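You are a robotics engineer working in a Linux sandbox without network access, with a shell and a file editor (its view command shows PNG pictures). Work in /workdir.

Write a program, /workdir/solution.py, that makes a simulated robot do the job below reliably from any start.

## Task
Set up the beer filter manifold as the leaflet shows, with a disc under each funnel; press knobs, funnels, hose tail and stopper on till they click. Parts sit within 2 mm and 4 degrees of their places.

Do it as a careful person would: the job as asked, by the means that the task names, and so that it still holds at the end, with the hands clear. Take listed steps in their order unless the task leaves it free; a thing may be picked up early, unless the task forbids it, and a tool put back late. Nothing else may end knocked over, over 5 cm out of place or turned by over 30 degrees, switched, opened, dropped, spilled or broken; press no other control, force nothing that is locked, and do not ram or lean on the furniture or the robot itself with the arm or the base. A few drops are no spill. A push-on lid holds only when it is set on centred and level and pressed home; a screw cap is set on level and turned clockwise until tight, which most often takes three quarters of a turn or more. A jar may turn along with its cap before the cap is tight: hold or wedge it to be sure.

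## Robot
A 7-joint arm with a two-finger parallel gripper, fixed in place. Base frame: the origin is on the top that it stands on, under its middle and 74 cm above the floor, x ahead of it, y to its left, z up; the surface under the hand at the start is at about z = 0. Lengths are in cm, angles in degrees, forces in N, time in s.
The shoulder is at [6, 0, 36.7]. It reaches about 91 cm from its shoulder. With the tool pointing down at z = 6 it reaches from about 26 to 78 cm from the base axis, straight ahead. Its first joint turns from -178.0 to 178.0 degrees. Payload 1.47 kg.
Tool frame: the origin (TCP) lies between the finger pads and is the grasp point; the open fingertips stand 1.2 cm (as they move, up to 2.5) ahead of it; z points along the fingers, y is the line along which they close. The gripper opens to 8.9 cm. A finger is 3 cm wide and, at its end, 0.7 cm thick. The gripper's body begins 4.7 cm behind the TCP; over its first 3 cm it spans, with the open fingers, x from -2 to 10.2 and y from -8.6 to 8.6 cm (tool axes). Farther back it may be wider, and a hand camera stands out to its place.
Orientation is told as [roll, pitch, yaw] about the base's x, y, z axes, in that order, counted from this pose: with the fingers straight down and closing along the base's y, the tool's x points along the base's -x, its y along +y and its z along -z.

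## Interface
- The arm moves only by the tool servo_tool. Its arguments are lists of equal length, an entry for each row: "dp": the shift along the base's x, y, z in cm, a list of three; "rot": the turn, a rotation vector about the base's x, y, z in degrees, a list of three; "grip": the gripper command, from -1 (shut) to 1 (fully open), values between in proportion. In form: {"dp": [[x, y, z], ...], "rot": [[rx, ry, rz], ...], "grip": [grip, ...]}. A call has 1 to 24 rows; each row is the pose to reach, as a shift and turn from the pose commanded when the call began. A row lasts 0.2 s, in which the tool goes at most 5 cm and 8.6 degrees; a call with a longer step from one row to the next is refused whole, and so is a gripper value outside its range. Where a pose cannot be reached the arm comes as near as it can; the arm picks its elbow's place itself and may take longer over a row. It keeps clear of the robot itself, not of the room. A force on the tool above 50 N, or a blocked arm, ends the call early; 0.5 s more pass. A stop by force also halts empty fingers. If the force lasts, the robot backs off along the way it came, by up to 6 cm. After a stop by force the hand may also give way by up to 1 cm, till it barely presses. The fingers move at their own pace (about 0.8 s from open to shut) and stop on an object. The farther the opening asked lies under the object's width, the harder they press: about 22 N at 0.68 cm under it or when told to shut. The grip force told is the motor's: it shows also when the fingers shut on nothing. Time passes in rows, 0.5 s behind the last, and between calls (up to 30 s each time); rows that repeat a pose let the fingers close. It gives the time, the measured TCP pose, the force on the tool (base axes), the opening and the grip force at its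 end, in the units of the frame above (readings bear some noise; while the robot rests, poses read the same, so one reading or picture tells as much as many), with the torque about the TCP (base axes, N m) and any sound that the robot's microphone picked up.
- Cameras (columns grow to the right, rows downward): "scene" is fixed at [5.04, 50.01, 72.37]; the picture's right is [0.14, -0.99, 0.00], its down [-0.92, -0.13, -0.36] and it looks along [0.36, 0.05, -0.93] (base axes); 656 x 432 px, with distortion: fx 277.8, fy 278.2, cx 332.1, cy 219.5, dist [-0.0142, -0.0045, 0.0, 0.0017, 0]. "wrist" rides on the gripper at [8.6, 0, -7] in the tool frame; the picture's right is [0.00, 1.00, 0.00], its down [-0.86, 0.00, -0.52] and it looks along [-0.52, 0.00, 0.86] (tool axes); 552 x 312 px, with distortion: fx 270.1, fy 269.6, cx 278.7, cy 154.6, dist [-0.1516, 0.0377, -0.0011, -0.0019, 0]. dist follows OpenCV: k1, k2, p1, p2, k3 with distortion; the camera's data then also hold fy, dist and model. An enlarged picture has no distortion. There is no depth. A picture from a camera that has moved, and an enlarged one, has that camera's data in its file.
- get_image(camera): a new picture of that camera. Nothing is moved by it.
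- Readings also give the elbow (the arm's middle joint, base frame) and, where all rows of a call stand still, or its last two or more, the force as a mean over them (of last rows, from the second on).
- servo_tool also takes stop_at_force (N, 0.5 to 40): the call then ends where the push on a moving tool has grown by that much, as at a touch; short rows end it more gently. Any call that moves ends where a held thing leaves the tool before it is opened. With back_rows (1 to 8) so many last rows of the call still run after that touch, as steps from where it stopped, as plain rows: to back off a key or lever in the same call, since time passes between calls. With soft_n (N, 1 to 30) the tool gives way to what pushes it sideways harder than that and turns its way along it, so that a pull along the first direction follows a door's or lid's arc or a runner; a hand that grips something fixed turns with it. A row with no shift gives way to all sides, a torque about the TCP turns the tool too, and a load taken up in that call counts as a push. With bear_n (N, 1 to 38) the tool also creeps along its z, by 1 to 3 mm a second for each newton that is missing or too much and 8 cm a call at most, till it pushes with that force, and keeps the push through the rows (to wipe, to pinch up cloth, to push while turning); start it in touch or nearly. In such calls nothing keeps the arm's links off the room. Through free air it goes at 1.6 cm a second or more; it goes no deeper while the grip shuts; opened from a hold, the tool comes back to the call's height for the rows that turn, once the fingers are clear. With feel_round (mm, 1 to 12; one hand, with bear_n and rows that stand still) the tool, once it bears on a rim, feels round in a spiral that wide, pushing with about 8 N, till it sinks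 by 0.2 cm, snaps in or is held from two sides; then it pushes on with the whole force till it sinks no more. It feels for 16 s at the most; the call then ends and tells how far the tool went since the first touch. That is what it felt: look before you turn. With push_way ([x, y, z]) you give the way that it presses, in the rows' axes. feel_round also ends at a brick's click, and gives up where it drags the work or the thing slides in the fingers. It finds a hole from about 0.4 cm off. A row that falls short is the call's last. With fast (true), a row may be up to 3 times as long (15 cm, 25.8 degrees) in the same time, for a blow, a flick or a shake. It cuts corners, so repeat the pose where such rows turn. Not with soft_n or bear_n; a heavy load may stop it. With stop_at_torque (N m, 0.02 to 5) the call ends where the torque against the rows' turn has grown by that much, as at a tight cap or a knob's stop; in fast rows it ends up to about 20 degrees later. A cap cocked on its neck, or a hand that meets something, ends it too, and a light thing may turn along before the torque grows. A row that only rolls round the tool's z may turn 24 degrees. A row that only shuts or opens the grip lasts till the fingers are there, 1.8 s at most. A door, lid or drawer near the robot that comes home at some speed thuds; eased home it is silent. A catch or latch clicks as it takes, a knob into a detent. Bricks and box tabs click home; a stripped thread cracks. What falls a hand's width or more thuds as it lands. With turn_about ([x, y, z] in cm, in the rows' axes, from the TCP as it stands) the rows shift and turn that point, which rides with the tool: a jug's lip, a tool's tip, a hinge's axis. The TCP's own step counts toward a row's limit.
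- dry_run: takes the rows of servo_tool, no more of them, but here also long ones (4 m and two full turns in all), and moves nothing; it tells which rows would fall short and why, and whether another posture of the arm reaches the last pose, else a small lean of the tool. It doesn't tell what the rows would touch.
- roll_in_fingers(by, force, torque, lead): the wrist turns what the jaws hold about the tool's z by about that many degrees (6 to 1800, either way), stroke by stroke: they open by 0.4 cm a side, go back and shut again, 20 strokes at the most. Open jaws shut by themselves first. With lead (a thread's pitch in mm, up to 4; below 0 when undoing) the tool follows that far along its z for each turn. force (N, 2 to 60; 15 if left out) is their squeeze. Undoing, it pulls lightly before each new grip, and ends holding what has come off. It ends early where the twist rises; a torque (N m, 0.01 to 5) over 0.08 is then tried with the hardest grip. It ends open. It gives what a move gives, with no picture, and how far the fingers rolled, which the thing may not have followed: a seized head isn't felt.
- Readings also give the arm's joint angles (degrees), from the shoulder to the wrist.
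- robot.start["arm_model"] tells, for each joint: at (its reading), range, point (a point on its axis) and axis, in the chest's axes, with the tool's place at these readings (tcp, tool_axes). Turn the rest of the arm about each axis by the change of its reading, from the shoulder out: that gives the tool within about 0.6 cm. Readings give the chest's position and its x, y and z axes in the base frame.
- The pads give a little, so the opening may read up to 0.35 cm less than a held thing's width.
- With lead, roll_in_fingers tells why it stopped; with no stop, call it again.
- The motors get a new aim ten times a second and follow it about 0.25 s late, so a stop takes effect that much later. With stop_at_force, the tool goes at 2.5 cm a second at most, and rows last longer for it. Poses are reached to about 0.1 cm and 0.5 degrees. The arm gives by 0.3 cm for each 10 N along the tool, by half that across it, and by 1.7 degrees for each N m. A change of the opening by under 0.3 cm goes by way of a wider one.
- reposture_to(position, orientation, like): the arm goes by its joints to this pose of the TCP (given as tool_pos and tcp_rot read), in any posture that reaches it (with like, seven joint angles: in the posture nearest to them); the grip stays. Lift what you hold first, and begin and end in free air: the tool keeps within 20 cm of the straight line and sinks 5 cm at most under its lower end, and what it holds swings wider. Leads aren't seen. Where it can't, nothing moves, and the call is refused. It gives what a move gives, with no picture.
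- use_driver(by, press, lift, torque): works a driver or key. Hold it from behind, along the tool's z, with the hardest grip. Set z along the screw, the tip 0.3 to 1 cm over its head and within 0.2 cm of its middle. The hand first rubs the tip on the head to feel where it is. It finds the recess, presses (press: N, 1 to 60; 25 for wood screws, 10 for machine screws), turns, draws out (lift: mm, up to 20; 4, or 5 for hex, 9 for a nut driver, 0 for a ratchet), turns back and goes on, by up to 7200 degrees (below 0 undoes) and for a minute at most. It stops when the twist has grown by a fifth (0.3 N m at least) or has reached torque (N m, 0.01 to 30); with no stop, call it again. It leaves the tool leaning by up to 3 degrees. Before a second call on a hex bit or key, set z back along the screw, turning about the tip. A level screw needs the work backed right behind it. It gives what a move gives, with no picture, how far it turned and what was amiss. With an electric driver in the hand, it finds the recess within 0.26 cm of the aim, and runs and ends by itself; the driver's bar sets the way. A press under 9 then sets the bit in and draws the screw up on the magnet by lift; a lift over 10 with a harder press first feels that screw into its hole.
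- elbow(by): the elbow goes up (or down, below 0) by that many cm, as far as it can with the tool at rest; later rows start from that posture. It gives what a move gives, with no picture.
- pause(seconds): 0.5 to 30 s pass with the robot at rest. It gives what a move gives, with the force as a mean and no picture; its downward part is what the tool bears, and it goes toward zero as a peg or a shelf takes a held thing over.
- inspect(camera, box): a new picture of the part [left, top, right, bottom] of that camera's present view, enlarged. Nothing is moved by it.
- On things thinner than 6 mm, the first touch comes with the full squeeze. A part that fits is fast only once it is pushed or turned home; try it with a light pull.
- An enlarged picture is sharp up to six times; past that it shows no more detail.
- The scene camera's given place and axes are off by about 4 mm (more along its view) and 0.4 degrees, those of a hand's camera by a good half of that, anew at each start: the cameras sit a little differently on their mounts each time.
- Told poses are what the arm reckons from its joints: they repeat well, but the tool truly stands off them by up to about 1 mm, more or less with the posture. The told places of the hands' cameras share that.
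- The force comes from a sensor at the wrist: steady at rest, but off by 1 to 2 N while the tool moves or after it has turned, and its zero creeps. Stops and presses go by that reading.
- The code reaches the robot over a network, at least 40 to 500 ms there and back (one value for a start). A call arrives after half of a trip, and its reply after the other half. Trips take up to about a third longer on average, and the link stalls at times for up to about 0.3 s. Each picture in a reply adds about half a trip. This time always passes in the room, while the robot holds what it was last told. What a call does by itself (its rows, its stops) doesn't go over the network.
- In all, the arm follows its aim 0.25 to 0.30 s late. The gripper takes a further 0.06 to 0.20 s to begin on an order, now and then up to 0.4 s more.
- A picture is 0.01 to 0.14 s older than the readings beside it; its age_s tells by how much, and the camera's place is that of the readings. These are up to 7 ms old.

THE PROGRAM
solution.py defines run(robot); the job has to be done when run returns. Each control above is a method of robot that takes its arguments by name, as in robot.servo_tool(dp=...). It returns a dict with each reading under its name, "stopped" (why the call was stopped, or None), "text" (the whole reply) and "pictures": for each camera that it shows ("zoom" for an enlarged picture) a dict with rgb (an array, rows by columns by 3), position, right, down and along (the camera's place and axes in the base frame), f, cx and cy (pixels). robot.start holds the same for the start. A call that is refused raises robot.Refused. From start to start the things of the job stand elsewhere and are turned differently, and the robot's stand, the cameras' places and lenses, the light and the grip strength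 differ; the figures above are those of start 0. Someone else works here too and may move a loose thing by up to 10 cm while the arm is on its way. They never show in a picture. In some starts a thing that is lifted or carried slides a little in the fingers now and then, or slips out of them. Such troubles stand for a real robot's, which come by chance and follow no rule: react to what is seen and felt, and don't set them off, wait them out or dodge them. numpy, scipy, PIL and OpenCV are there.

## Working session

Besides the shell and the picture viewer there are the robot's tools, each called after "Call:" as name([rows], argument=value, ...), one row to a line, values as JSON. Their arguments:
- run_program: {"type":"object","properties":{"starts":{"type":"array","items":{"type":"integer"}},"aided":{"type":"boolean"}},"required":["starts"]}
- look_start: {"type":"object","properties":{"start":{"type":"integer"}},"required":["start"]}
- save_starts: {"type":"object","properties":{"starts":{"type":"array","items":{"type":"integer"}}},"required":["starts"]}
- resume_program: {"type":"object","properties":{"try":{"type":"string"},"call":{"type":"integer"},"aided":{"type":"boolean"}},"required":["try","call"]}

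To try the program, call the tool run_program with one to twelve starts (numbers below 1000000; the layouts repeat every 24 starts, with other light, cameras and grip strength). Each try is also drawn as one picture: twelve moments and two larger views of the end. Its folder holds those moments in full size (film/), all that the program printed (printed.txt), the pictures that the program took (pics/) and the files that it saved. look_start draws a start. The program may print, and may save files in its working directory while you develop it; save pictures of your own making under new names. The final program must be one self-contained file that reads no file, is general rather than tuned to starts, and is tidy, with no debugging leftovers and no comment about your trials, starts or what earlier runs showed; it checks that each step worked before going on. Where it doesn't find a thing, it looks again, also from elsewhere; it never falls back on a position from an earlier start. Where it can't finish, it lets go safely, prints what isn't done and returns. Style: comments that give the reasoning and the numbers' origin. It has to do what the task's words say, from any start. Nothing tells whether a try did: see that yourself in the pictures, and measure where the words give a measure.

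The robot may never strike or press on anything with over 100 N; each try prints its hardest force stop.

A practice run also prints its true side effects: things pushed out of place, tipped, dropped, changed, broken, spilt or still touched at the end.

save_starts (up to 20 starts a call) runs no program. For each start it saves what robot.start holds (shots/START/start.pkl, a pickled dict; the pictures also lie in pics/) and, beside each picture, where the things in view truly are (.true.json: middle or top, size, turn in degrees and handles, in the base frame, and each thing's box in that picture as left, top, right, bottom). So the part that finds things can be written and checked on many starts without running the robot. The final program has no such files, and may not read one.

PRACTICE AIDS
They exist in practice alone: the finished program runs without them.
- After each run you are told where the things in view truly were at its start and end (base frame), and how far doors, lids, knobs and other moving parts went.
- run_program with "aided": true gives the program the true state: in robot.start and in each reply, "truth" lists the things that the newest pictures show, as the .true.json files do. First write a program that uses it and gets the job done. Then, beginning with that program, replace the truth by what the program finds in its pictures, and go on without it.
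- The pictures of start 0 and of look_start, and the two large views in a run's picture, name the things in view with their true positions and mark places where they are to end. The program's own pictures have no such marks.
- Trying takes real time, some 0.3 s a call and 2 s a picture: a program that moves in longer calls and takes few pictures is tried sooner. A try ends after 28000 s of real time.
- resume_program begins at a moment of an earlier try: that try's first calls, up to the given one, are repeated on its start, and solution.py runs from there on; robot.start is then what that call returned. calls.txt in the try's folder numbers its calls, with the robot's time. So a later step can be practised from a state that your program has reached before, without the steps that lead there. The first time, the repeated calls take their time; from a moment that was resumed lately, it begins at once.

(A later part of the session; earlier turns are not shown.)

View /tmp/a.png

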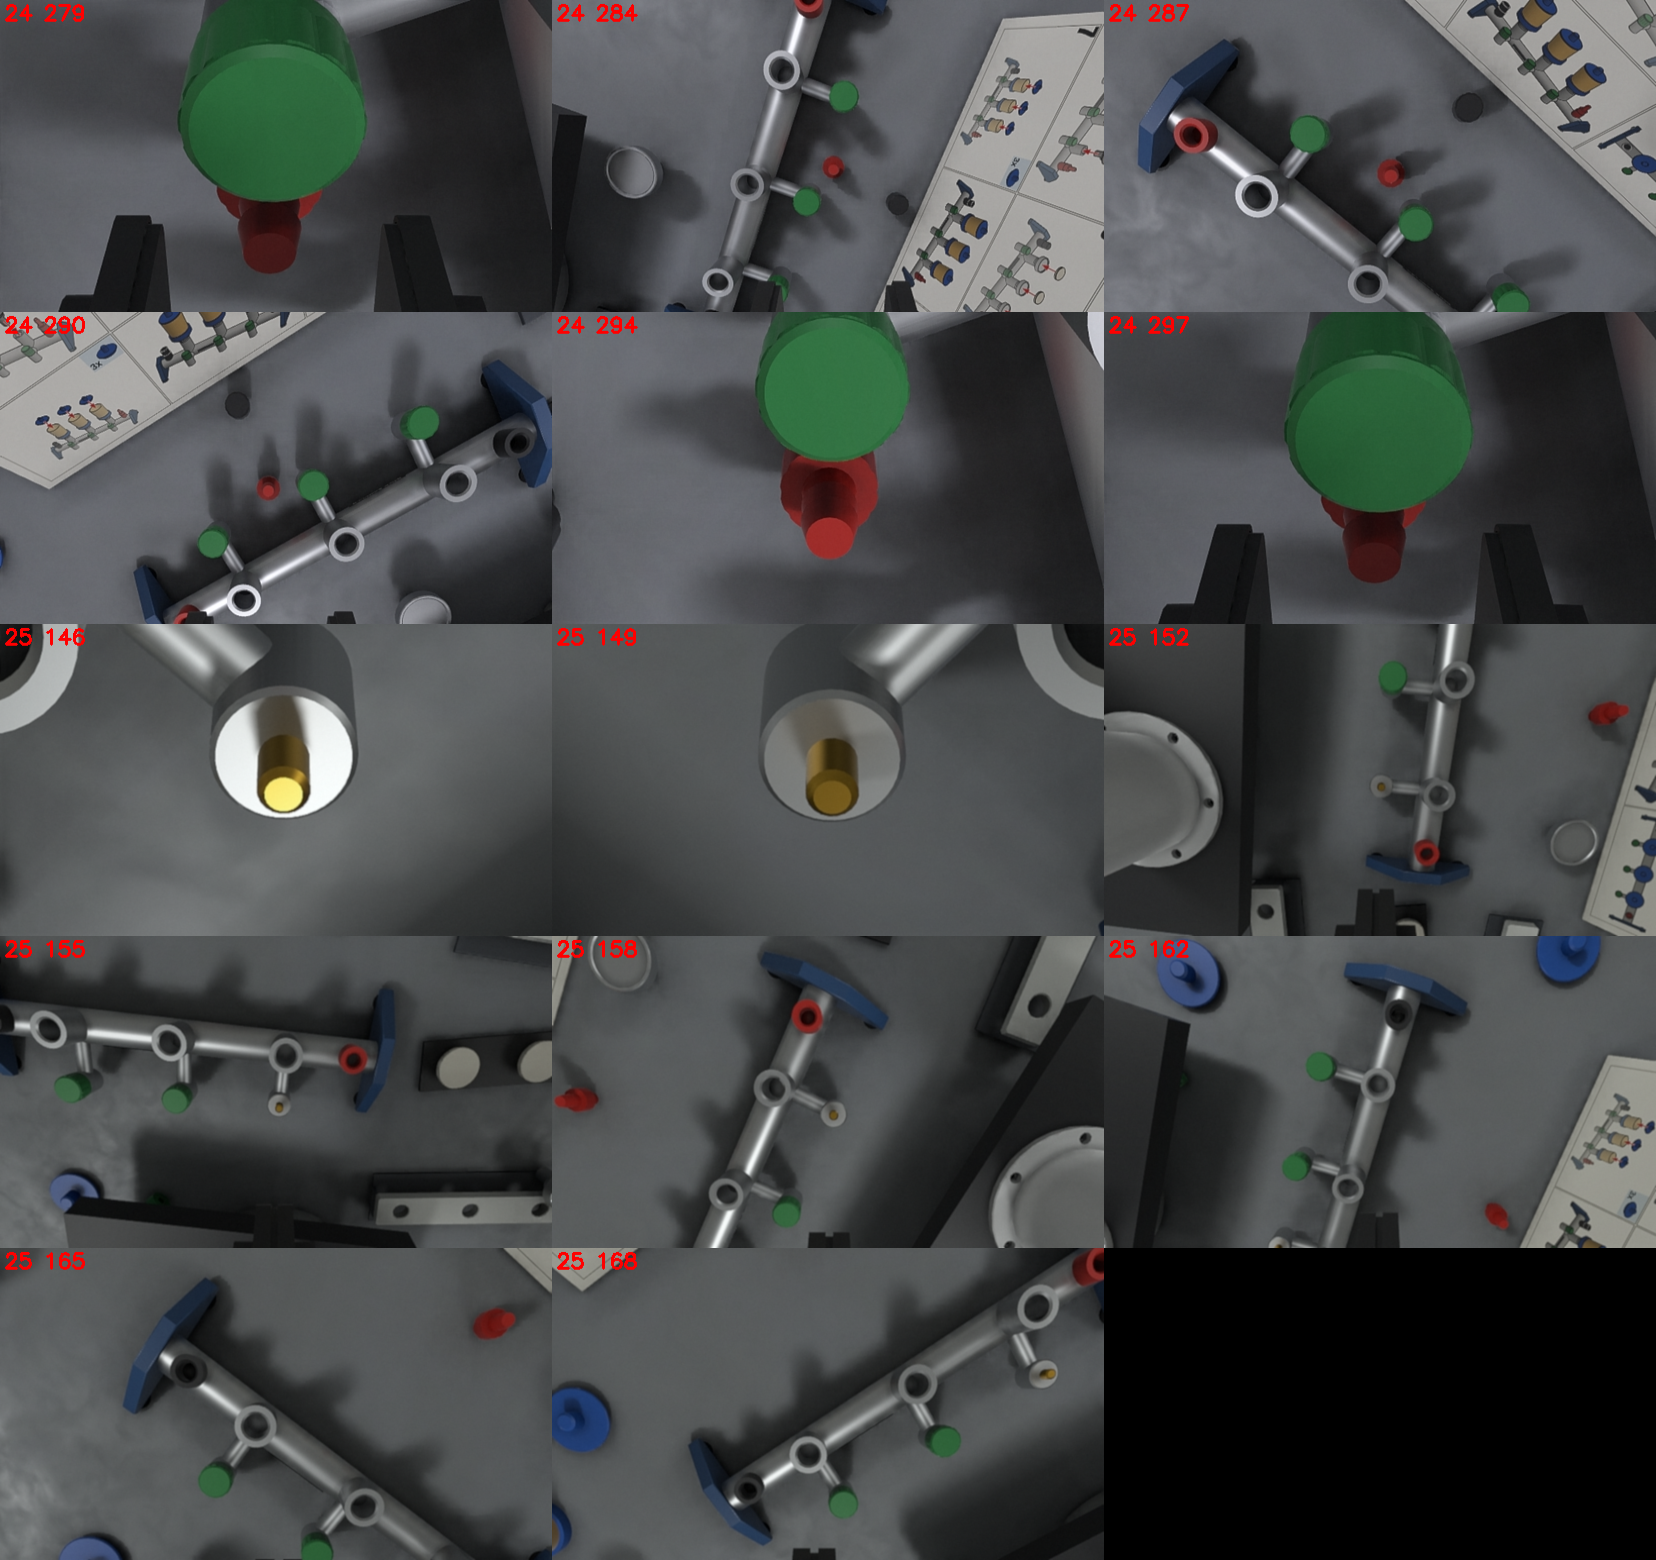

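```bash
cd /workdir && rm -rf /tmp/src_032 && cp -r src /tmp/src_032 && sed -n 120,178p src/a_geom.py; sed -n '/^13[0-9] /p;/^14[0-3] /p' runs/032_start25/calls.txt | tr '\n' ';'
```

```text
        self.known = {}

    def hides(self, points, eye):
        """Which of the points (own frame) does the solid hide from the eye?"""
        ways = unit(eye - points)
        nearest = np.einsum("ij,ij->i", self.middle - points, ways)
        close = np.linalg.norm(points + nearest[:, None] * ways - self.middle, axis=1) < self.bound
        steps = np.maximum(nearest[close, None] + np.arange(-self.bound, self.bound, 0.06), 0)
        samples = points[close, None] + steps[..., None] * ways[close, None]
        rows = np.clip((samples[..., 2] - self.bottom) / self.CELL + 1.5, 0, len(self.solid) - 1)
        columns = np.minimum(np.hypot(samples[..., 0], samples[..., 1]) / self.CELL + 0.5, self.solid.shape[1] - 1)
        hidden = np.zeros(len(points), bool)
        hidden[close] = self.solid[rows.astype(int), columns.astype(int)].any(1)
        return hidden

    def edges(self, eye, spacing):
        """Points, tangents and weights (own frame) of the rims and side outlines that show from the eye."""
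        sight = eye - self.middle
        # As the solid is round, eyes at about the same slant and distance share one result, turned about the axis.
        key = round(angle(sight, UP) / 1.5), round(10 * np.log(np.linalg.norm(sight))), round(4 * np.log(spacing))
            slant = np.radians(1.5 * key[0])
            self.known[key] = self.trace(self.middle + np.exp(key[1] / 10) * np.array([np.sin(slant), 0, np.cos(slant)]), np.exp(key[2] / 4))
        points, tangents, weights = self.known[key]
        axes = turn(UP * bearing(sight))
        return points @ axes.T, tangents @ axes.T, weights

    def trace(self, eye, spacing):
        points, tangents = [], []
        for r, z in self.section[self.rims]:
            # Spread evenly as the eye sees the rim, not as it is.
            phi = np.linspace(0, 2 * np.pi, 361)
            ring, along = np.c_[r * np.cos(phi), r * np.sin(phi), z + 0 * phi], np.c_[-np.sin(phi), np.cos(phi), 0 * phi]
            length = np.cumsum(np.linalg.norm(np.cross(along, unit(eye - ring)), axis=1)) * r * phi[1]
            chosen = np.searchsorted(length, np.arange(spacing / 2, length[-1], spacing))
            points.append(ring[chosen])
            tangents.append(along[chosen])
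        for (r0, z0), (r1, z1) in zip(self.section, self.section[1:]):
            if z1 - z0 < 0.2 or r0 == 0:
                continue
            # A cone's outline lies where its normal is at right angles to the line of sight.
            cosine = (r0 + (r1 - r0) / (z1 - z0) * (eye[2] - z0)) / max(eye[0], 1e-6)
            if abs(cosine) < 1:
                for phi in np.arccos(cosine) * np.array([-1, 1]):
                    ends = np.array([[r * np.cos(phi), r * np.sin(phi), z] for r, z in ((r0, z0), (r1, z1))])
                    count = int(np.linalg.norm(np.cross(ends[1] - ends[0], unit(eye - ends[0]))) / spacing) + 1
                    points.append(ends[0] + np.outer((np.arange(count) + 0.5) / count, ends[1] - ends[0]))
                    tangents.append(np.tile(unit(ends[1] - ends[0]), (count, 1)))
        points, tangents = np.vstack(points), np.vstack(tangents)
        seen = ~self.hides(points, eye)
        points, tangents = points[seen], tangents[seen]
        ways = unit(points - eye)
        aside = 0.15 * unit(np.cross(tangents, ways))
        behind = points + 2 * self.bound * ways
        inner = self.hides(behind + aside, eye) & self.hides(behind - aside, eye)
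        # Rims that fall on one line share its weight, or any straight edge would pass for all of them.
        gaps = cdist(ways, ways) * np.linalg.norm(eye - self.middle) / spacing
        crowd = np.exp(-0.5 * (gaps / 0.6) ** 2).sum(1) / 1.5  # 1 for a point of a lone line
        return points, tangents, np.where(inner, self.inner, 1.0) / np.maximum(crowd, 1)
130 186.4 s pause;131 186.5 s inspect;132 186.8 s dry_run;133 190.7 s servo_tool;134 190.8 s inspect;135 191.1 s dry_run;136 193.8 s servo_tool;137 194.6 s servo_tool;138 195.5 s servo_tool;139 196.4 s servo_tool;140 197.6 s servo_tool;141 200.9 s servo_tool;142 203.6 s reposture_to;143 205.4 s servo_tool;
```

```bash
cd /workdir && ls && wc -l src/*.py && cat src/a_geom.py src/b_view.py
```

```text
dev
pics
runs
shots
solution.py
src
start0
  178 src/a_geom.py
  167 src/b_view.py
  173 src/c_parts.py
  281 src/d_see.py
  234 src/e_arm.py
  201 src/f_plan.py
  145 src/g_bench.py
  343 src/h_job.py
 1722 total
import contextlib
import itertools
import re

import cv2
import numpy as np
from scipy.spatial.distance import cdist
from scipy.spatial.transform import Rotation

UP = np.array([0.0, 0.0, 1.0])
SHOULDER = np.array([6.0, 0.0, 0.0])  # the foot of the first joint's axis


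def unit(v):
    v = np.asarray(v, float)
    return v / np.maximum(np.linalg.norm(v, axis=-1, keepdims=True), 1e-12)


def turn(vector):
    """The matrix of a rotation vector in degrees."""
    return Rotation.from_rotvec(np.asarray(vector, float), degrees=True).as_matrix()


def turn_vector(matrix):
    return Rotation.from_matrix(matrix).as_rotvec(degrees=True)


def swing(a, b):
    """The rotation vector of the shortest turn from direction a to direction b."""
    normal = np.cross(a, b)
    if np.linalg.norm(normal) < 1e-9:
        normal = across(a)
    return unit(normal) * angle(a, b)


def angle(a, b):
    return np.degrees(np.arctan2(np.linalg.norm(np.cross(a, b)), np.dot(a, b)))


def across(axis):
    """Some unit vector at right angles to the axis."""
    return unit(np.cross(axis, np.eye(3)[np.argmin(np.abs(axis))]))


def wrap(degrees):
    return (degrees + 180.0) % 360.0 - 180.0


def bearing(v):
    return np.degrees(np.arctan2(v[1], v[0]))


def level(degrees):
    """The level unit vector with that bearing."""
    return np.array([np.cos(np.radians(degrees)), np.sin(np.radians(degrees)), 0.0])


def apart(a, b):
    """The distance between two points as seen from above."""
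    return np.hypot(a[0] - b[0], a[1] - b[1])


class Pose:
    """A rigid motion: the place and the axes (columns) of one frame in another."""

    def __init__(self, place=(0.0, 0.0, 0.0), axes=np.eye(3)):
        self.place, self.axes = np.array(place, float), np.array(axes, float)

    def __matmul__(self, other):
        return Pose(self.apply(other.place), self.axes @ other.axes)

    def inverse(self):
        return Pose(-self.place @ self.axes, self.axes.T)

    def apply(self, points):
        return np.asarray(points, float) @ self.axes.T + self.place

    def local(self, points):
        return (np.asarray(points, float) - self.place) @ self.axes

    def shifted(self, shift):
        return Pose(self.place + shift, self.axes)

    def turned(self, vector, about):
        matrix = turn(vector)
        return Pose(about + matrix @ (self.place - about), matrix @ self.axes)

    @property
    def axis(self):
        return self.axes[:, 2]


def standing(foot, axis=UP):
    """The pose of a round part from the middle of its foot and its axis."""
    return Pose(foot, turn(swing(UP, axis)))


class Shape:
    """A solid of revolution, given by its half section: (radius, height) corners, counterclockwise.

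    Unseen are the corners that make no edge in a picture. Inner is the weight of an edge with the solid on
    both of its sides, which may not show at all.
    """

    CELL = 0.02

    def __init__(self, section, unseen=(), inner=0.25):
        self.section, self.inner = np.array(section, float), inner
        self.radius, self.height = self.section.max(0)
        self.bottom = self.section[:, 1].min()
        self.middle = np.array([0.0, 0.0, (self.bottom + self.height) / 2])
        self.bound = np.hypot(self.radius, (self.height - self.bottom) / 2)
        self.rims = [i for i, (r, _) in enumerate(self.section) if r > 0 and i not in unseen]
        cells = (self.section - [0, self.bottom]) / self.CELL + [0, 1]
        size = np.ceil(cells.max(0)).astype(int) + 3
        solid = np.zeros(size[::-1], np.uint8)
        cv2.fillPoly(solid, [np.round(cells * 16).astype(np.int32)], 1, shift=4)
        # Worn down by two cells, so that a point on the surface does not hide itself.
        self.solid = cv2.erode(solid, np.ones((5, 5), np.uint8)).astype(bool)
        self.known = {}

    def hides(self, points, eye):
        """Which of the points (own frame) does the solid hide from the eye?"""
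        ways = unit(eye - points)
        nearest = np.einsum("ij,ij->i", self.middle - points, ways)
        close = np.linalg.norm(points + nearest[:, None] * ways - self.middle, axis=1) < self.bound
        steps = np.maximum(nearest[close, None] + np.arange(-self.bound, self.bound, 0.06), 0)
        samples = points[close, None] + steps[..., None] * ways[close, None]
        rows = np.clip((samples[..., 2] - self.bottom) / self.CELL + 1.5, 0, len(self.solid) - 1)
        columns = np.minimum(np.hypot(samples[..., 0], samples[..., 1]) / self.CELL + 0.5, self.solid.shape[1] - 1)
        hidden = np.zeros(len(points), bool)
        hidden[close] = self.solid[rows.astype(int), columns.astype(int)].any(1)
        return hidden

    def edges(self, eye, spacing):
        """Points, tangents and weights (own frame) of the rims and side outlines that show from the eye."""
        sight = eye - self.middle
        # As the solid is round, eyes at about the same slant and distance share one result, turned about the axis.
        key = round(angle(sight, UP) / 1.5), round(10 * np.log(np.linalg.norm(sight))), round(4 * np.log(spacing))
            slant = np.radians(1.5 * key[0])
            self.known[key] = self.trace(self.middle + np.exp(key[1] / 10) * np.array([np.sin(slant), 0, np.cos(slant)]), np.exp(key[2] / 4))
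        points, tangents, weights = self.known[key]
        axes = turn(UP * bearing(sight))
        return points @ axes.T, tangents @ axes.T, weights

    def trace(self, eye, spacing):
        points, tangents = [], []
        for r, z in self.section[self.rims]:
            # Spread evenly as the eye sees the rim, not as it is.
            phi = np.linspace(0, 2 * np.pi, 361)
            ring, along = np.c_[r * np.cos(phi), r * np.sin(phi), z + 0 * phi], np.c_[-np.sin(phi), np.cos(phi), 0 * phi]
            length = np.cumsum(np.linalg.norm(np.cross(along, unit(eye - ring)), axis=1)) * r * phi[1]
            chosen = np.searchsorted(length, np.arange(spacing / 2, length[-1], spacing))
            points.append(ring[chosen])
            tangents.append(along[chosen])
        for (r0, z0), (r1, z1) in zip(self.section, self.section[1:]):
            if z1 - z0 < 0.2 or r0 == 0:
                continue
            # A cone's outline lies where its normal is at right angles to the line of sight.
            cosine = (r0 + (r1 - r0) / (z1 - z0) * (eye[2] - z0)) / max(eye[0], 1e-6)
            if abs(cosine) < 1:
                for phi in np.arccos(cosine) * np.array([-1, 1]):
                    ends = np.array([[r * np.cos(phi), r * np.sin(phi), z] for r, z in ((r0, z0), (r1, z1))])
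                    count = int(np.linalg.norm(np.cross(ends[1] - ends[0], unit(eye - ends[0]))) / spacing) + 1
                    points.append(ends[0] + np.outer((np.arange(count) + 0.5) / count, ends[1] - ends[0]))
                    tangents.append(np.tile(unit(ends[1] - ends[0]), (count, 1)))
        points, tangents = np.vstack(points), np.vstack(tangents)
        seen = ~self.hides(points, eye)
        points, tangents = points[seen], tangents[seen]
        ways = unit(points - eye)
        aside = 0.15 * unit(np.cross(tangents, ways))
        behind = points + 2 * self.bound * ways
        inner = self.hides(behind + aside, eye) & self.hides(behind - aside, eye)
        # Rims that fall on one line share its weight, or any straight edge would pass for all of them.
        gaps = cdist(ways, ways) * np.linalg.norm(eye - self.middle) / spacing
        crowd = np.exp(-0.5 * (gaps / 0.6) ** 2).sum(1) / 1.5  # 1 for a point of a lone line
        return points, tangents, np.where(inner, self.inner, 1.0) / np.maximum(crowd, 1)
# Hue, its spread, and the least and most saturation, read from pictures balanced on the table.
COLOURS = {"green": (128, 30, 0.25, 1), "red": (2, 14, 0.4, 1), "blue": (217, 20, 0.35, 1), "amber": (33, 12, 0.22, 0.7),
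           "cream": (40, 25, 0.085, 0.2), "ivory": (40, 30, 0.07, 0.22), "shaded ivory": (40, 30, 0.07, 0.22),
           "pale": (50, 50, 0.035, 0.11), "steel": (0, 180, 0, 0.1), "black": (0, 180, 0, 0.3)}


class Rig:
    """What is learnt about the hand's camera: how it truly sits against its told place, and its colour cast."""

    def __init__(self):
        self.error, self.cast = Pose(), np.ones(3, np.float32)


class View:
    """An enlarged (and so undistorted) picture, with its camera's told pose and its edge field."""

    def __init__(self, picture, told, rig, screens=()):
        self.picture, self.told, self.rig, self.screens, self.tints = picture, told, rig, list(screens), {}
        self.f, self.centre, rgb = picture["f"], np.array([picture["cx"], picture["cy"]]), np.ascontiguousarray(picture["rgb"])
        # A picture is pure black where it reaches beyond what the camera sees.
        self.valid = cv2.dilate(255 * (rgb.max(2) > 0).astype(np.uint8), np.ones((3, 3), np.uint8))
        self.valid = cv2.erode(self.valid, np.ones((11, 11), np.uint8), borderValue=0)
        self.rgb = cv2.GaussianBlur(rgb.astype(np.float32), (0, 0), 0.9)
        self.slopes = [cv2.Sobel(self.rgb, cv2.CV_32F, *order, scale=1 / 8) for order in ((1, 0), (0, 1))]
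        # Most of a picture is bare table, so the lower slopes measure the grain.
        self.grain = max(np.percentile(np.linalg.norm(self.slopes[0], axis=2)[self.valid > 0], 35), 0.25)
        self.field = edge_field(*self.slopes, self.grain) * (self.valid > 0)[..., None]

    @property
    def camera(self):
        return self.told @ self.rig.error

    def reduced(self, point, scale):
        """The same view with no more than about that many pixels to the centimetre at the point."""
        factor = scale / self.scale(point)
        if factor > 0.7:
            return self
        cx, cy = (self.centre + 0.5) * factor - 0.5
        rgb = cv2.resize(self.picture["rgb"], None, fx=factor, fy=factor, interpolation=cv2.INTER_AREA)
        return View(dict(self.picture, rgb=rgb, f=self.f * factor, cx=cx, cy=cy), self.told, self.rig, self.screens)

    def tint(self, colour):
        """1 where the picture has that colour, else 0. The table counts as neutral grey."""
        if colour not in self.tints:
            rgb = cv2.GaussianBlur(self.rgb, (0, 0), 0.8) / self.rig.cast
            hue, saturation, value = cv2.split(cv2.cvtColor(rgb, cv2.COLOR_RGB2HSV))
            middle, spread, least, most = COLOURS[colour]
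            fits = (np.abs(wrap(hue - middle)) <= spread) & (saturation >= least) & (saturation <= most)
            if colour in ("black", "ivory", "pale"):
                small = cv2.resize(np.clip(value, 0, 255).astype(np.uint8), None, fx=1 / 8, fy=1 / 8, interpolation=cv2.INTER_AREA)
                around = cv2.resize(cv2.medianBlur(small, 19), value.shape[::-1])
                fits &= value < 0.75 * around if colour == "black" else value > 1.15 * around
            self.tints[colour] = (fits & (self.valid > 0)).astype(np.float32)
        return self.tints[colour]

    def pixels(self, points):
        seen = self.camera.local(points)
        return seen[..., :2] / np.maximum(seen[..., 2:], 0.1) * self.f + self.centre

    def rays(self, pixels):
        flat = (np.asarray(pixels, float) - self.centre) / self.f
        return np.concatenate([flat, np.ones_like(flat[..., :1])], -1) @ self.camera.axes.T

    def at_height(self, pixels, z):
        rays = self.rays(pixels)
        return self.camera.place + rays * (z - self.camera.place[2]) / np.minimum(rays[..., 2:], -1e-3)

    def scale(self, point):
        """Pixels to the centimetre at that point."""
        return self.f / max(self.camera.local(point)[2], 1.0)

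    def shows(self, points):
        return sample(self.valid, self.pixels(points)) > 200

    def sees(self, points, screens=()):
        """Which of the points show, with none of the screens ((shape, pose) pairs) in the way?"""
        seen, eye = self.shows(points), self.camera.place
        for shape, pose in [*self.screens, *screens]:
            if seen.any():
                seen[seen] = ~shape.hides(pose.local(points[seen]), pose.local(eye))
        return seen

    def margin(self, point):
        """How far (pixels) the point lies inside the picture's border."""
        pixel = self.pixels(point)
        return min(*pixel, *(self.valid.shape[::-1] - pixel))


def sample(image, pixels):
    """The image's values at fractional pixels; 0 outside it."""
    pixels = np.asarray(pixels, np.float32)
    if pixels.size == 0:
        return np.zeros(pixels.shape[:-1] + image.shape[2:], image.dtype)
    grid = pixels if pixels.ndim == 3 else pixels.reshape(-1, 1, 2)
    return cv2.remap(image, np.ascontiguousarray(grid), None, cv2.INTER_LINEAR).reshape(pixels.shape[:-1] + image.shape[2:])


def edge_field(dx, dy, grain):
    """Edge directions as doubled angles (so their sign drops out): length 1 for a sharp edge, 0 for grain and shading."""
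    xx, yy, xy = (dx * dx).sum(2), (dy * dy).sum(2), (dx * dy).sum(2)
    # Shading keeps its slope when it is blurred; an edge loses most of it.
    kept = (dx * cv2.GaussianBlur(dx, (0, 0), 3.5) + dy * cv2.GaussianBlur(dy, (0, 0), 3.5)).sum(2) / (xx + yy + 1e-6)
    return np.dstack([xx - yy, 2 * xy]) * (np.clip(3.5 * (1 - kept), 0, 1) / (xx + yy + (3 * grain) ** 2))[..., None]


class Outline:
    """The edges that a view should show of the pieces ((shape, pose) pairs), as a point every few pixels."""

    def __init__(self, view, pieces, screens=(), spacing=4.0):
        eye, found = view.camera.place, []
        for shape, pose in pieces:
            points, tangents, weights = np.zeros((0, 3)), np.zeros((0, 3)), np.zeros(0)
            if view.margin(pose.apply(shape.middle)) > -1.5 * shape.bound * view.scale(pose.place):
                points, tangents, weights = shape.edges(pose.local(eye), spacing / view.scale(pose.place))
            points, tangents = pose.apply(points), tangents @ pose.axes.T
            seen = view.sees(points, [other for other in [*pieces, *screens] if other[1] is not pose])
            found.append((points[seen], tangents[seen], weights[seen]))
        self.points, tangents, self.weights = (np.concatenate(column) for column in zip(*found))
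        self.view, self.pixels = view, view.pixels(self.points)
        across_x, across_y = unit(view.pixels(self.points + 0.01 * tangents) - self.pixels).T[::-1] * [[-1], [1]]
        self.normals = np.c_[across_x, across_y]
        self.doubled = np.c_[across_x ** 2 - across_y ** 2, 2 * across_x * across_y]

    def support(self):
        """The weighted sum of how well the picture's edges follow it: 1 a point if perfectly, 0 by chance."""
        return float((sample(self.view.field, self.pixels) * self.doubled).sum(1) @ self.weights)


class EdgeSearch:
    """The picture's edges within reach (pixels) of each point of an outline, measured along its normal."""

    def __init__(self, outline, reach):
        view, normals, seen = outline.view, outline.normals, outline.view.camera.local(outline.points)
        steps = np.arange(-reach, reach + 0.1, 0.5)
        grid = outline.pixels[:, None] + steps[:, None] * normals[:, None]
        dx, dy = (sample(slope, grid) for slope in view.slopes)
        slope = np.linalg.norm(dx * normals[:, None, :1] + dy * normals[:, None, 1:], axis=2)
        before, here, after = slope[:, :-2], slope[:, 1:-1], slope[:, 2:]
        self.offsets = steps[1:-1] + 0.25 * np.clip((after - before) / np.maximum(2 * here - before - after, 1e-6), -2, 2)
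        strength = np.maximum((sample(view.field, grid[:, 1:-1]) * outline.doubled[:, None]).sum(2), 0)
        self.strength = strength ** 2 * ((here > before) & (here >= after))
        # How many pixels each point moves along its normal for a shift of 1 cm in the room.
        rates = np.c_[normals, -(normals * seen[:, :2]).sum(1) / seen[:, 2]] * view.f / seen[:, 2:]
        self.rates, self.points, self.weights = rates @ view.camera.axes.T, outline.points, outline.weights

    def motion(self, about, axes=np.eye(3)):
        """The same for shifts along the axes (cm) and turns round them (degrees), as six columns."""
        return np.c_[self.rates @ axes, np.radians(np.cross(self.points - about, self.rates) @ axes)]


def settle(searches, rates, spreads, blurs, so_far=0.0):
    """The change of the unknowns that lays the outlines on the picture's edges.

    Each point is drawn to the edges near it, with a range (blurs, pixels) that shrinks step by step,
    so that it ends on one edge or lets go. Spreads are the unknowns' expected sizes.
    """
    offsets, strength, trust = (np.concatenate([getattr(s, name) for s in searches]) for name in ("offsets", "strength", "weights"))
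    change, stiffness = np.zeros(rates.shape[1]), 4 / np.asarray(spreads, float) ** 2
    for blur in np.repeat(blurs, 3):
        pull = strength * np.exp(-0.5 * ((offsets - (rates @ change)[:, None]) / blur) ** 2)
        total = pull.sum(1)
        aims, weights = (pull * offsets).sum(1) / (total + 1e-9), np.sqrt(trust) * total / (total + 0.2) / blur ** 2
        change = np.linalg.solve((rates.T * weights) @ rates + np.diag(stiffness),
                                 rates.T @ (weights * aims) - stiffness * so_far)
    return change
```

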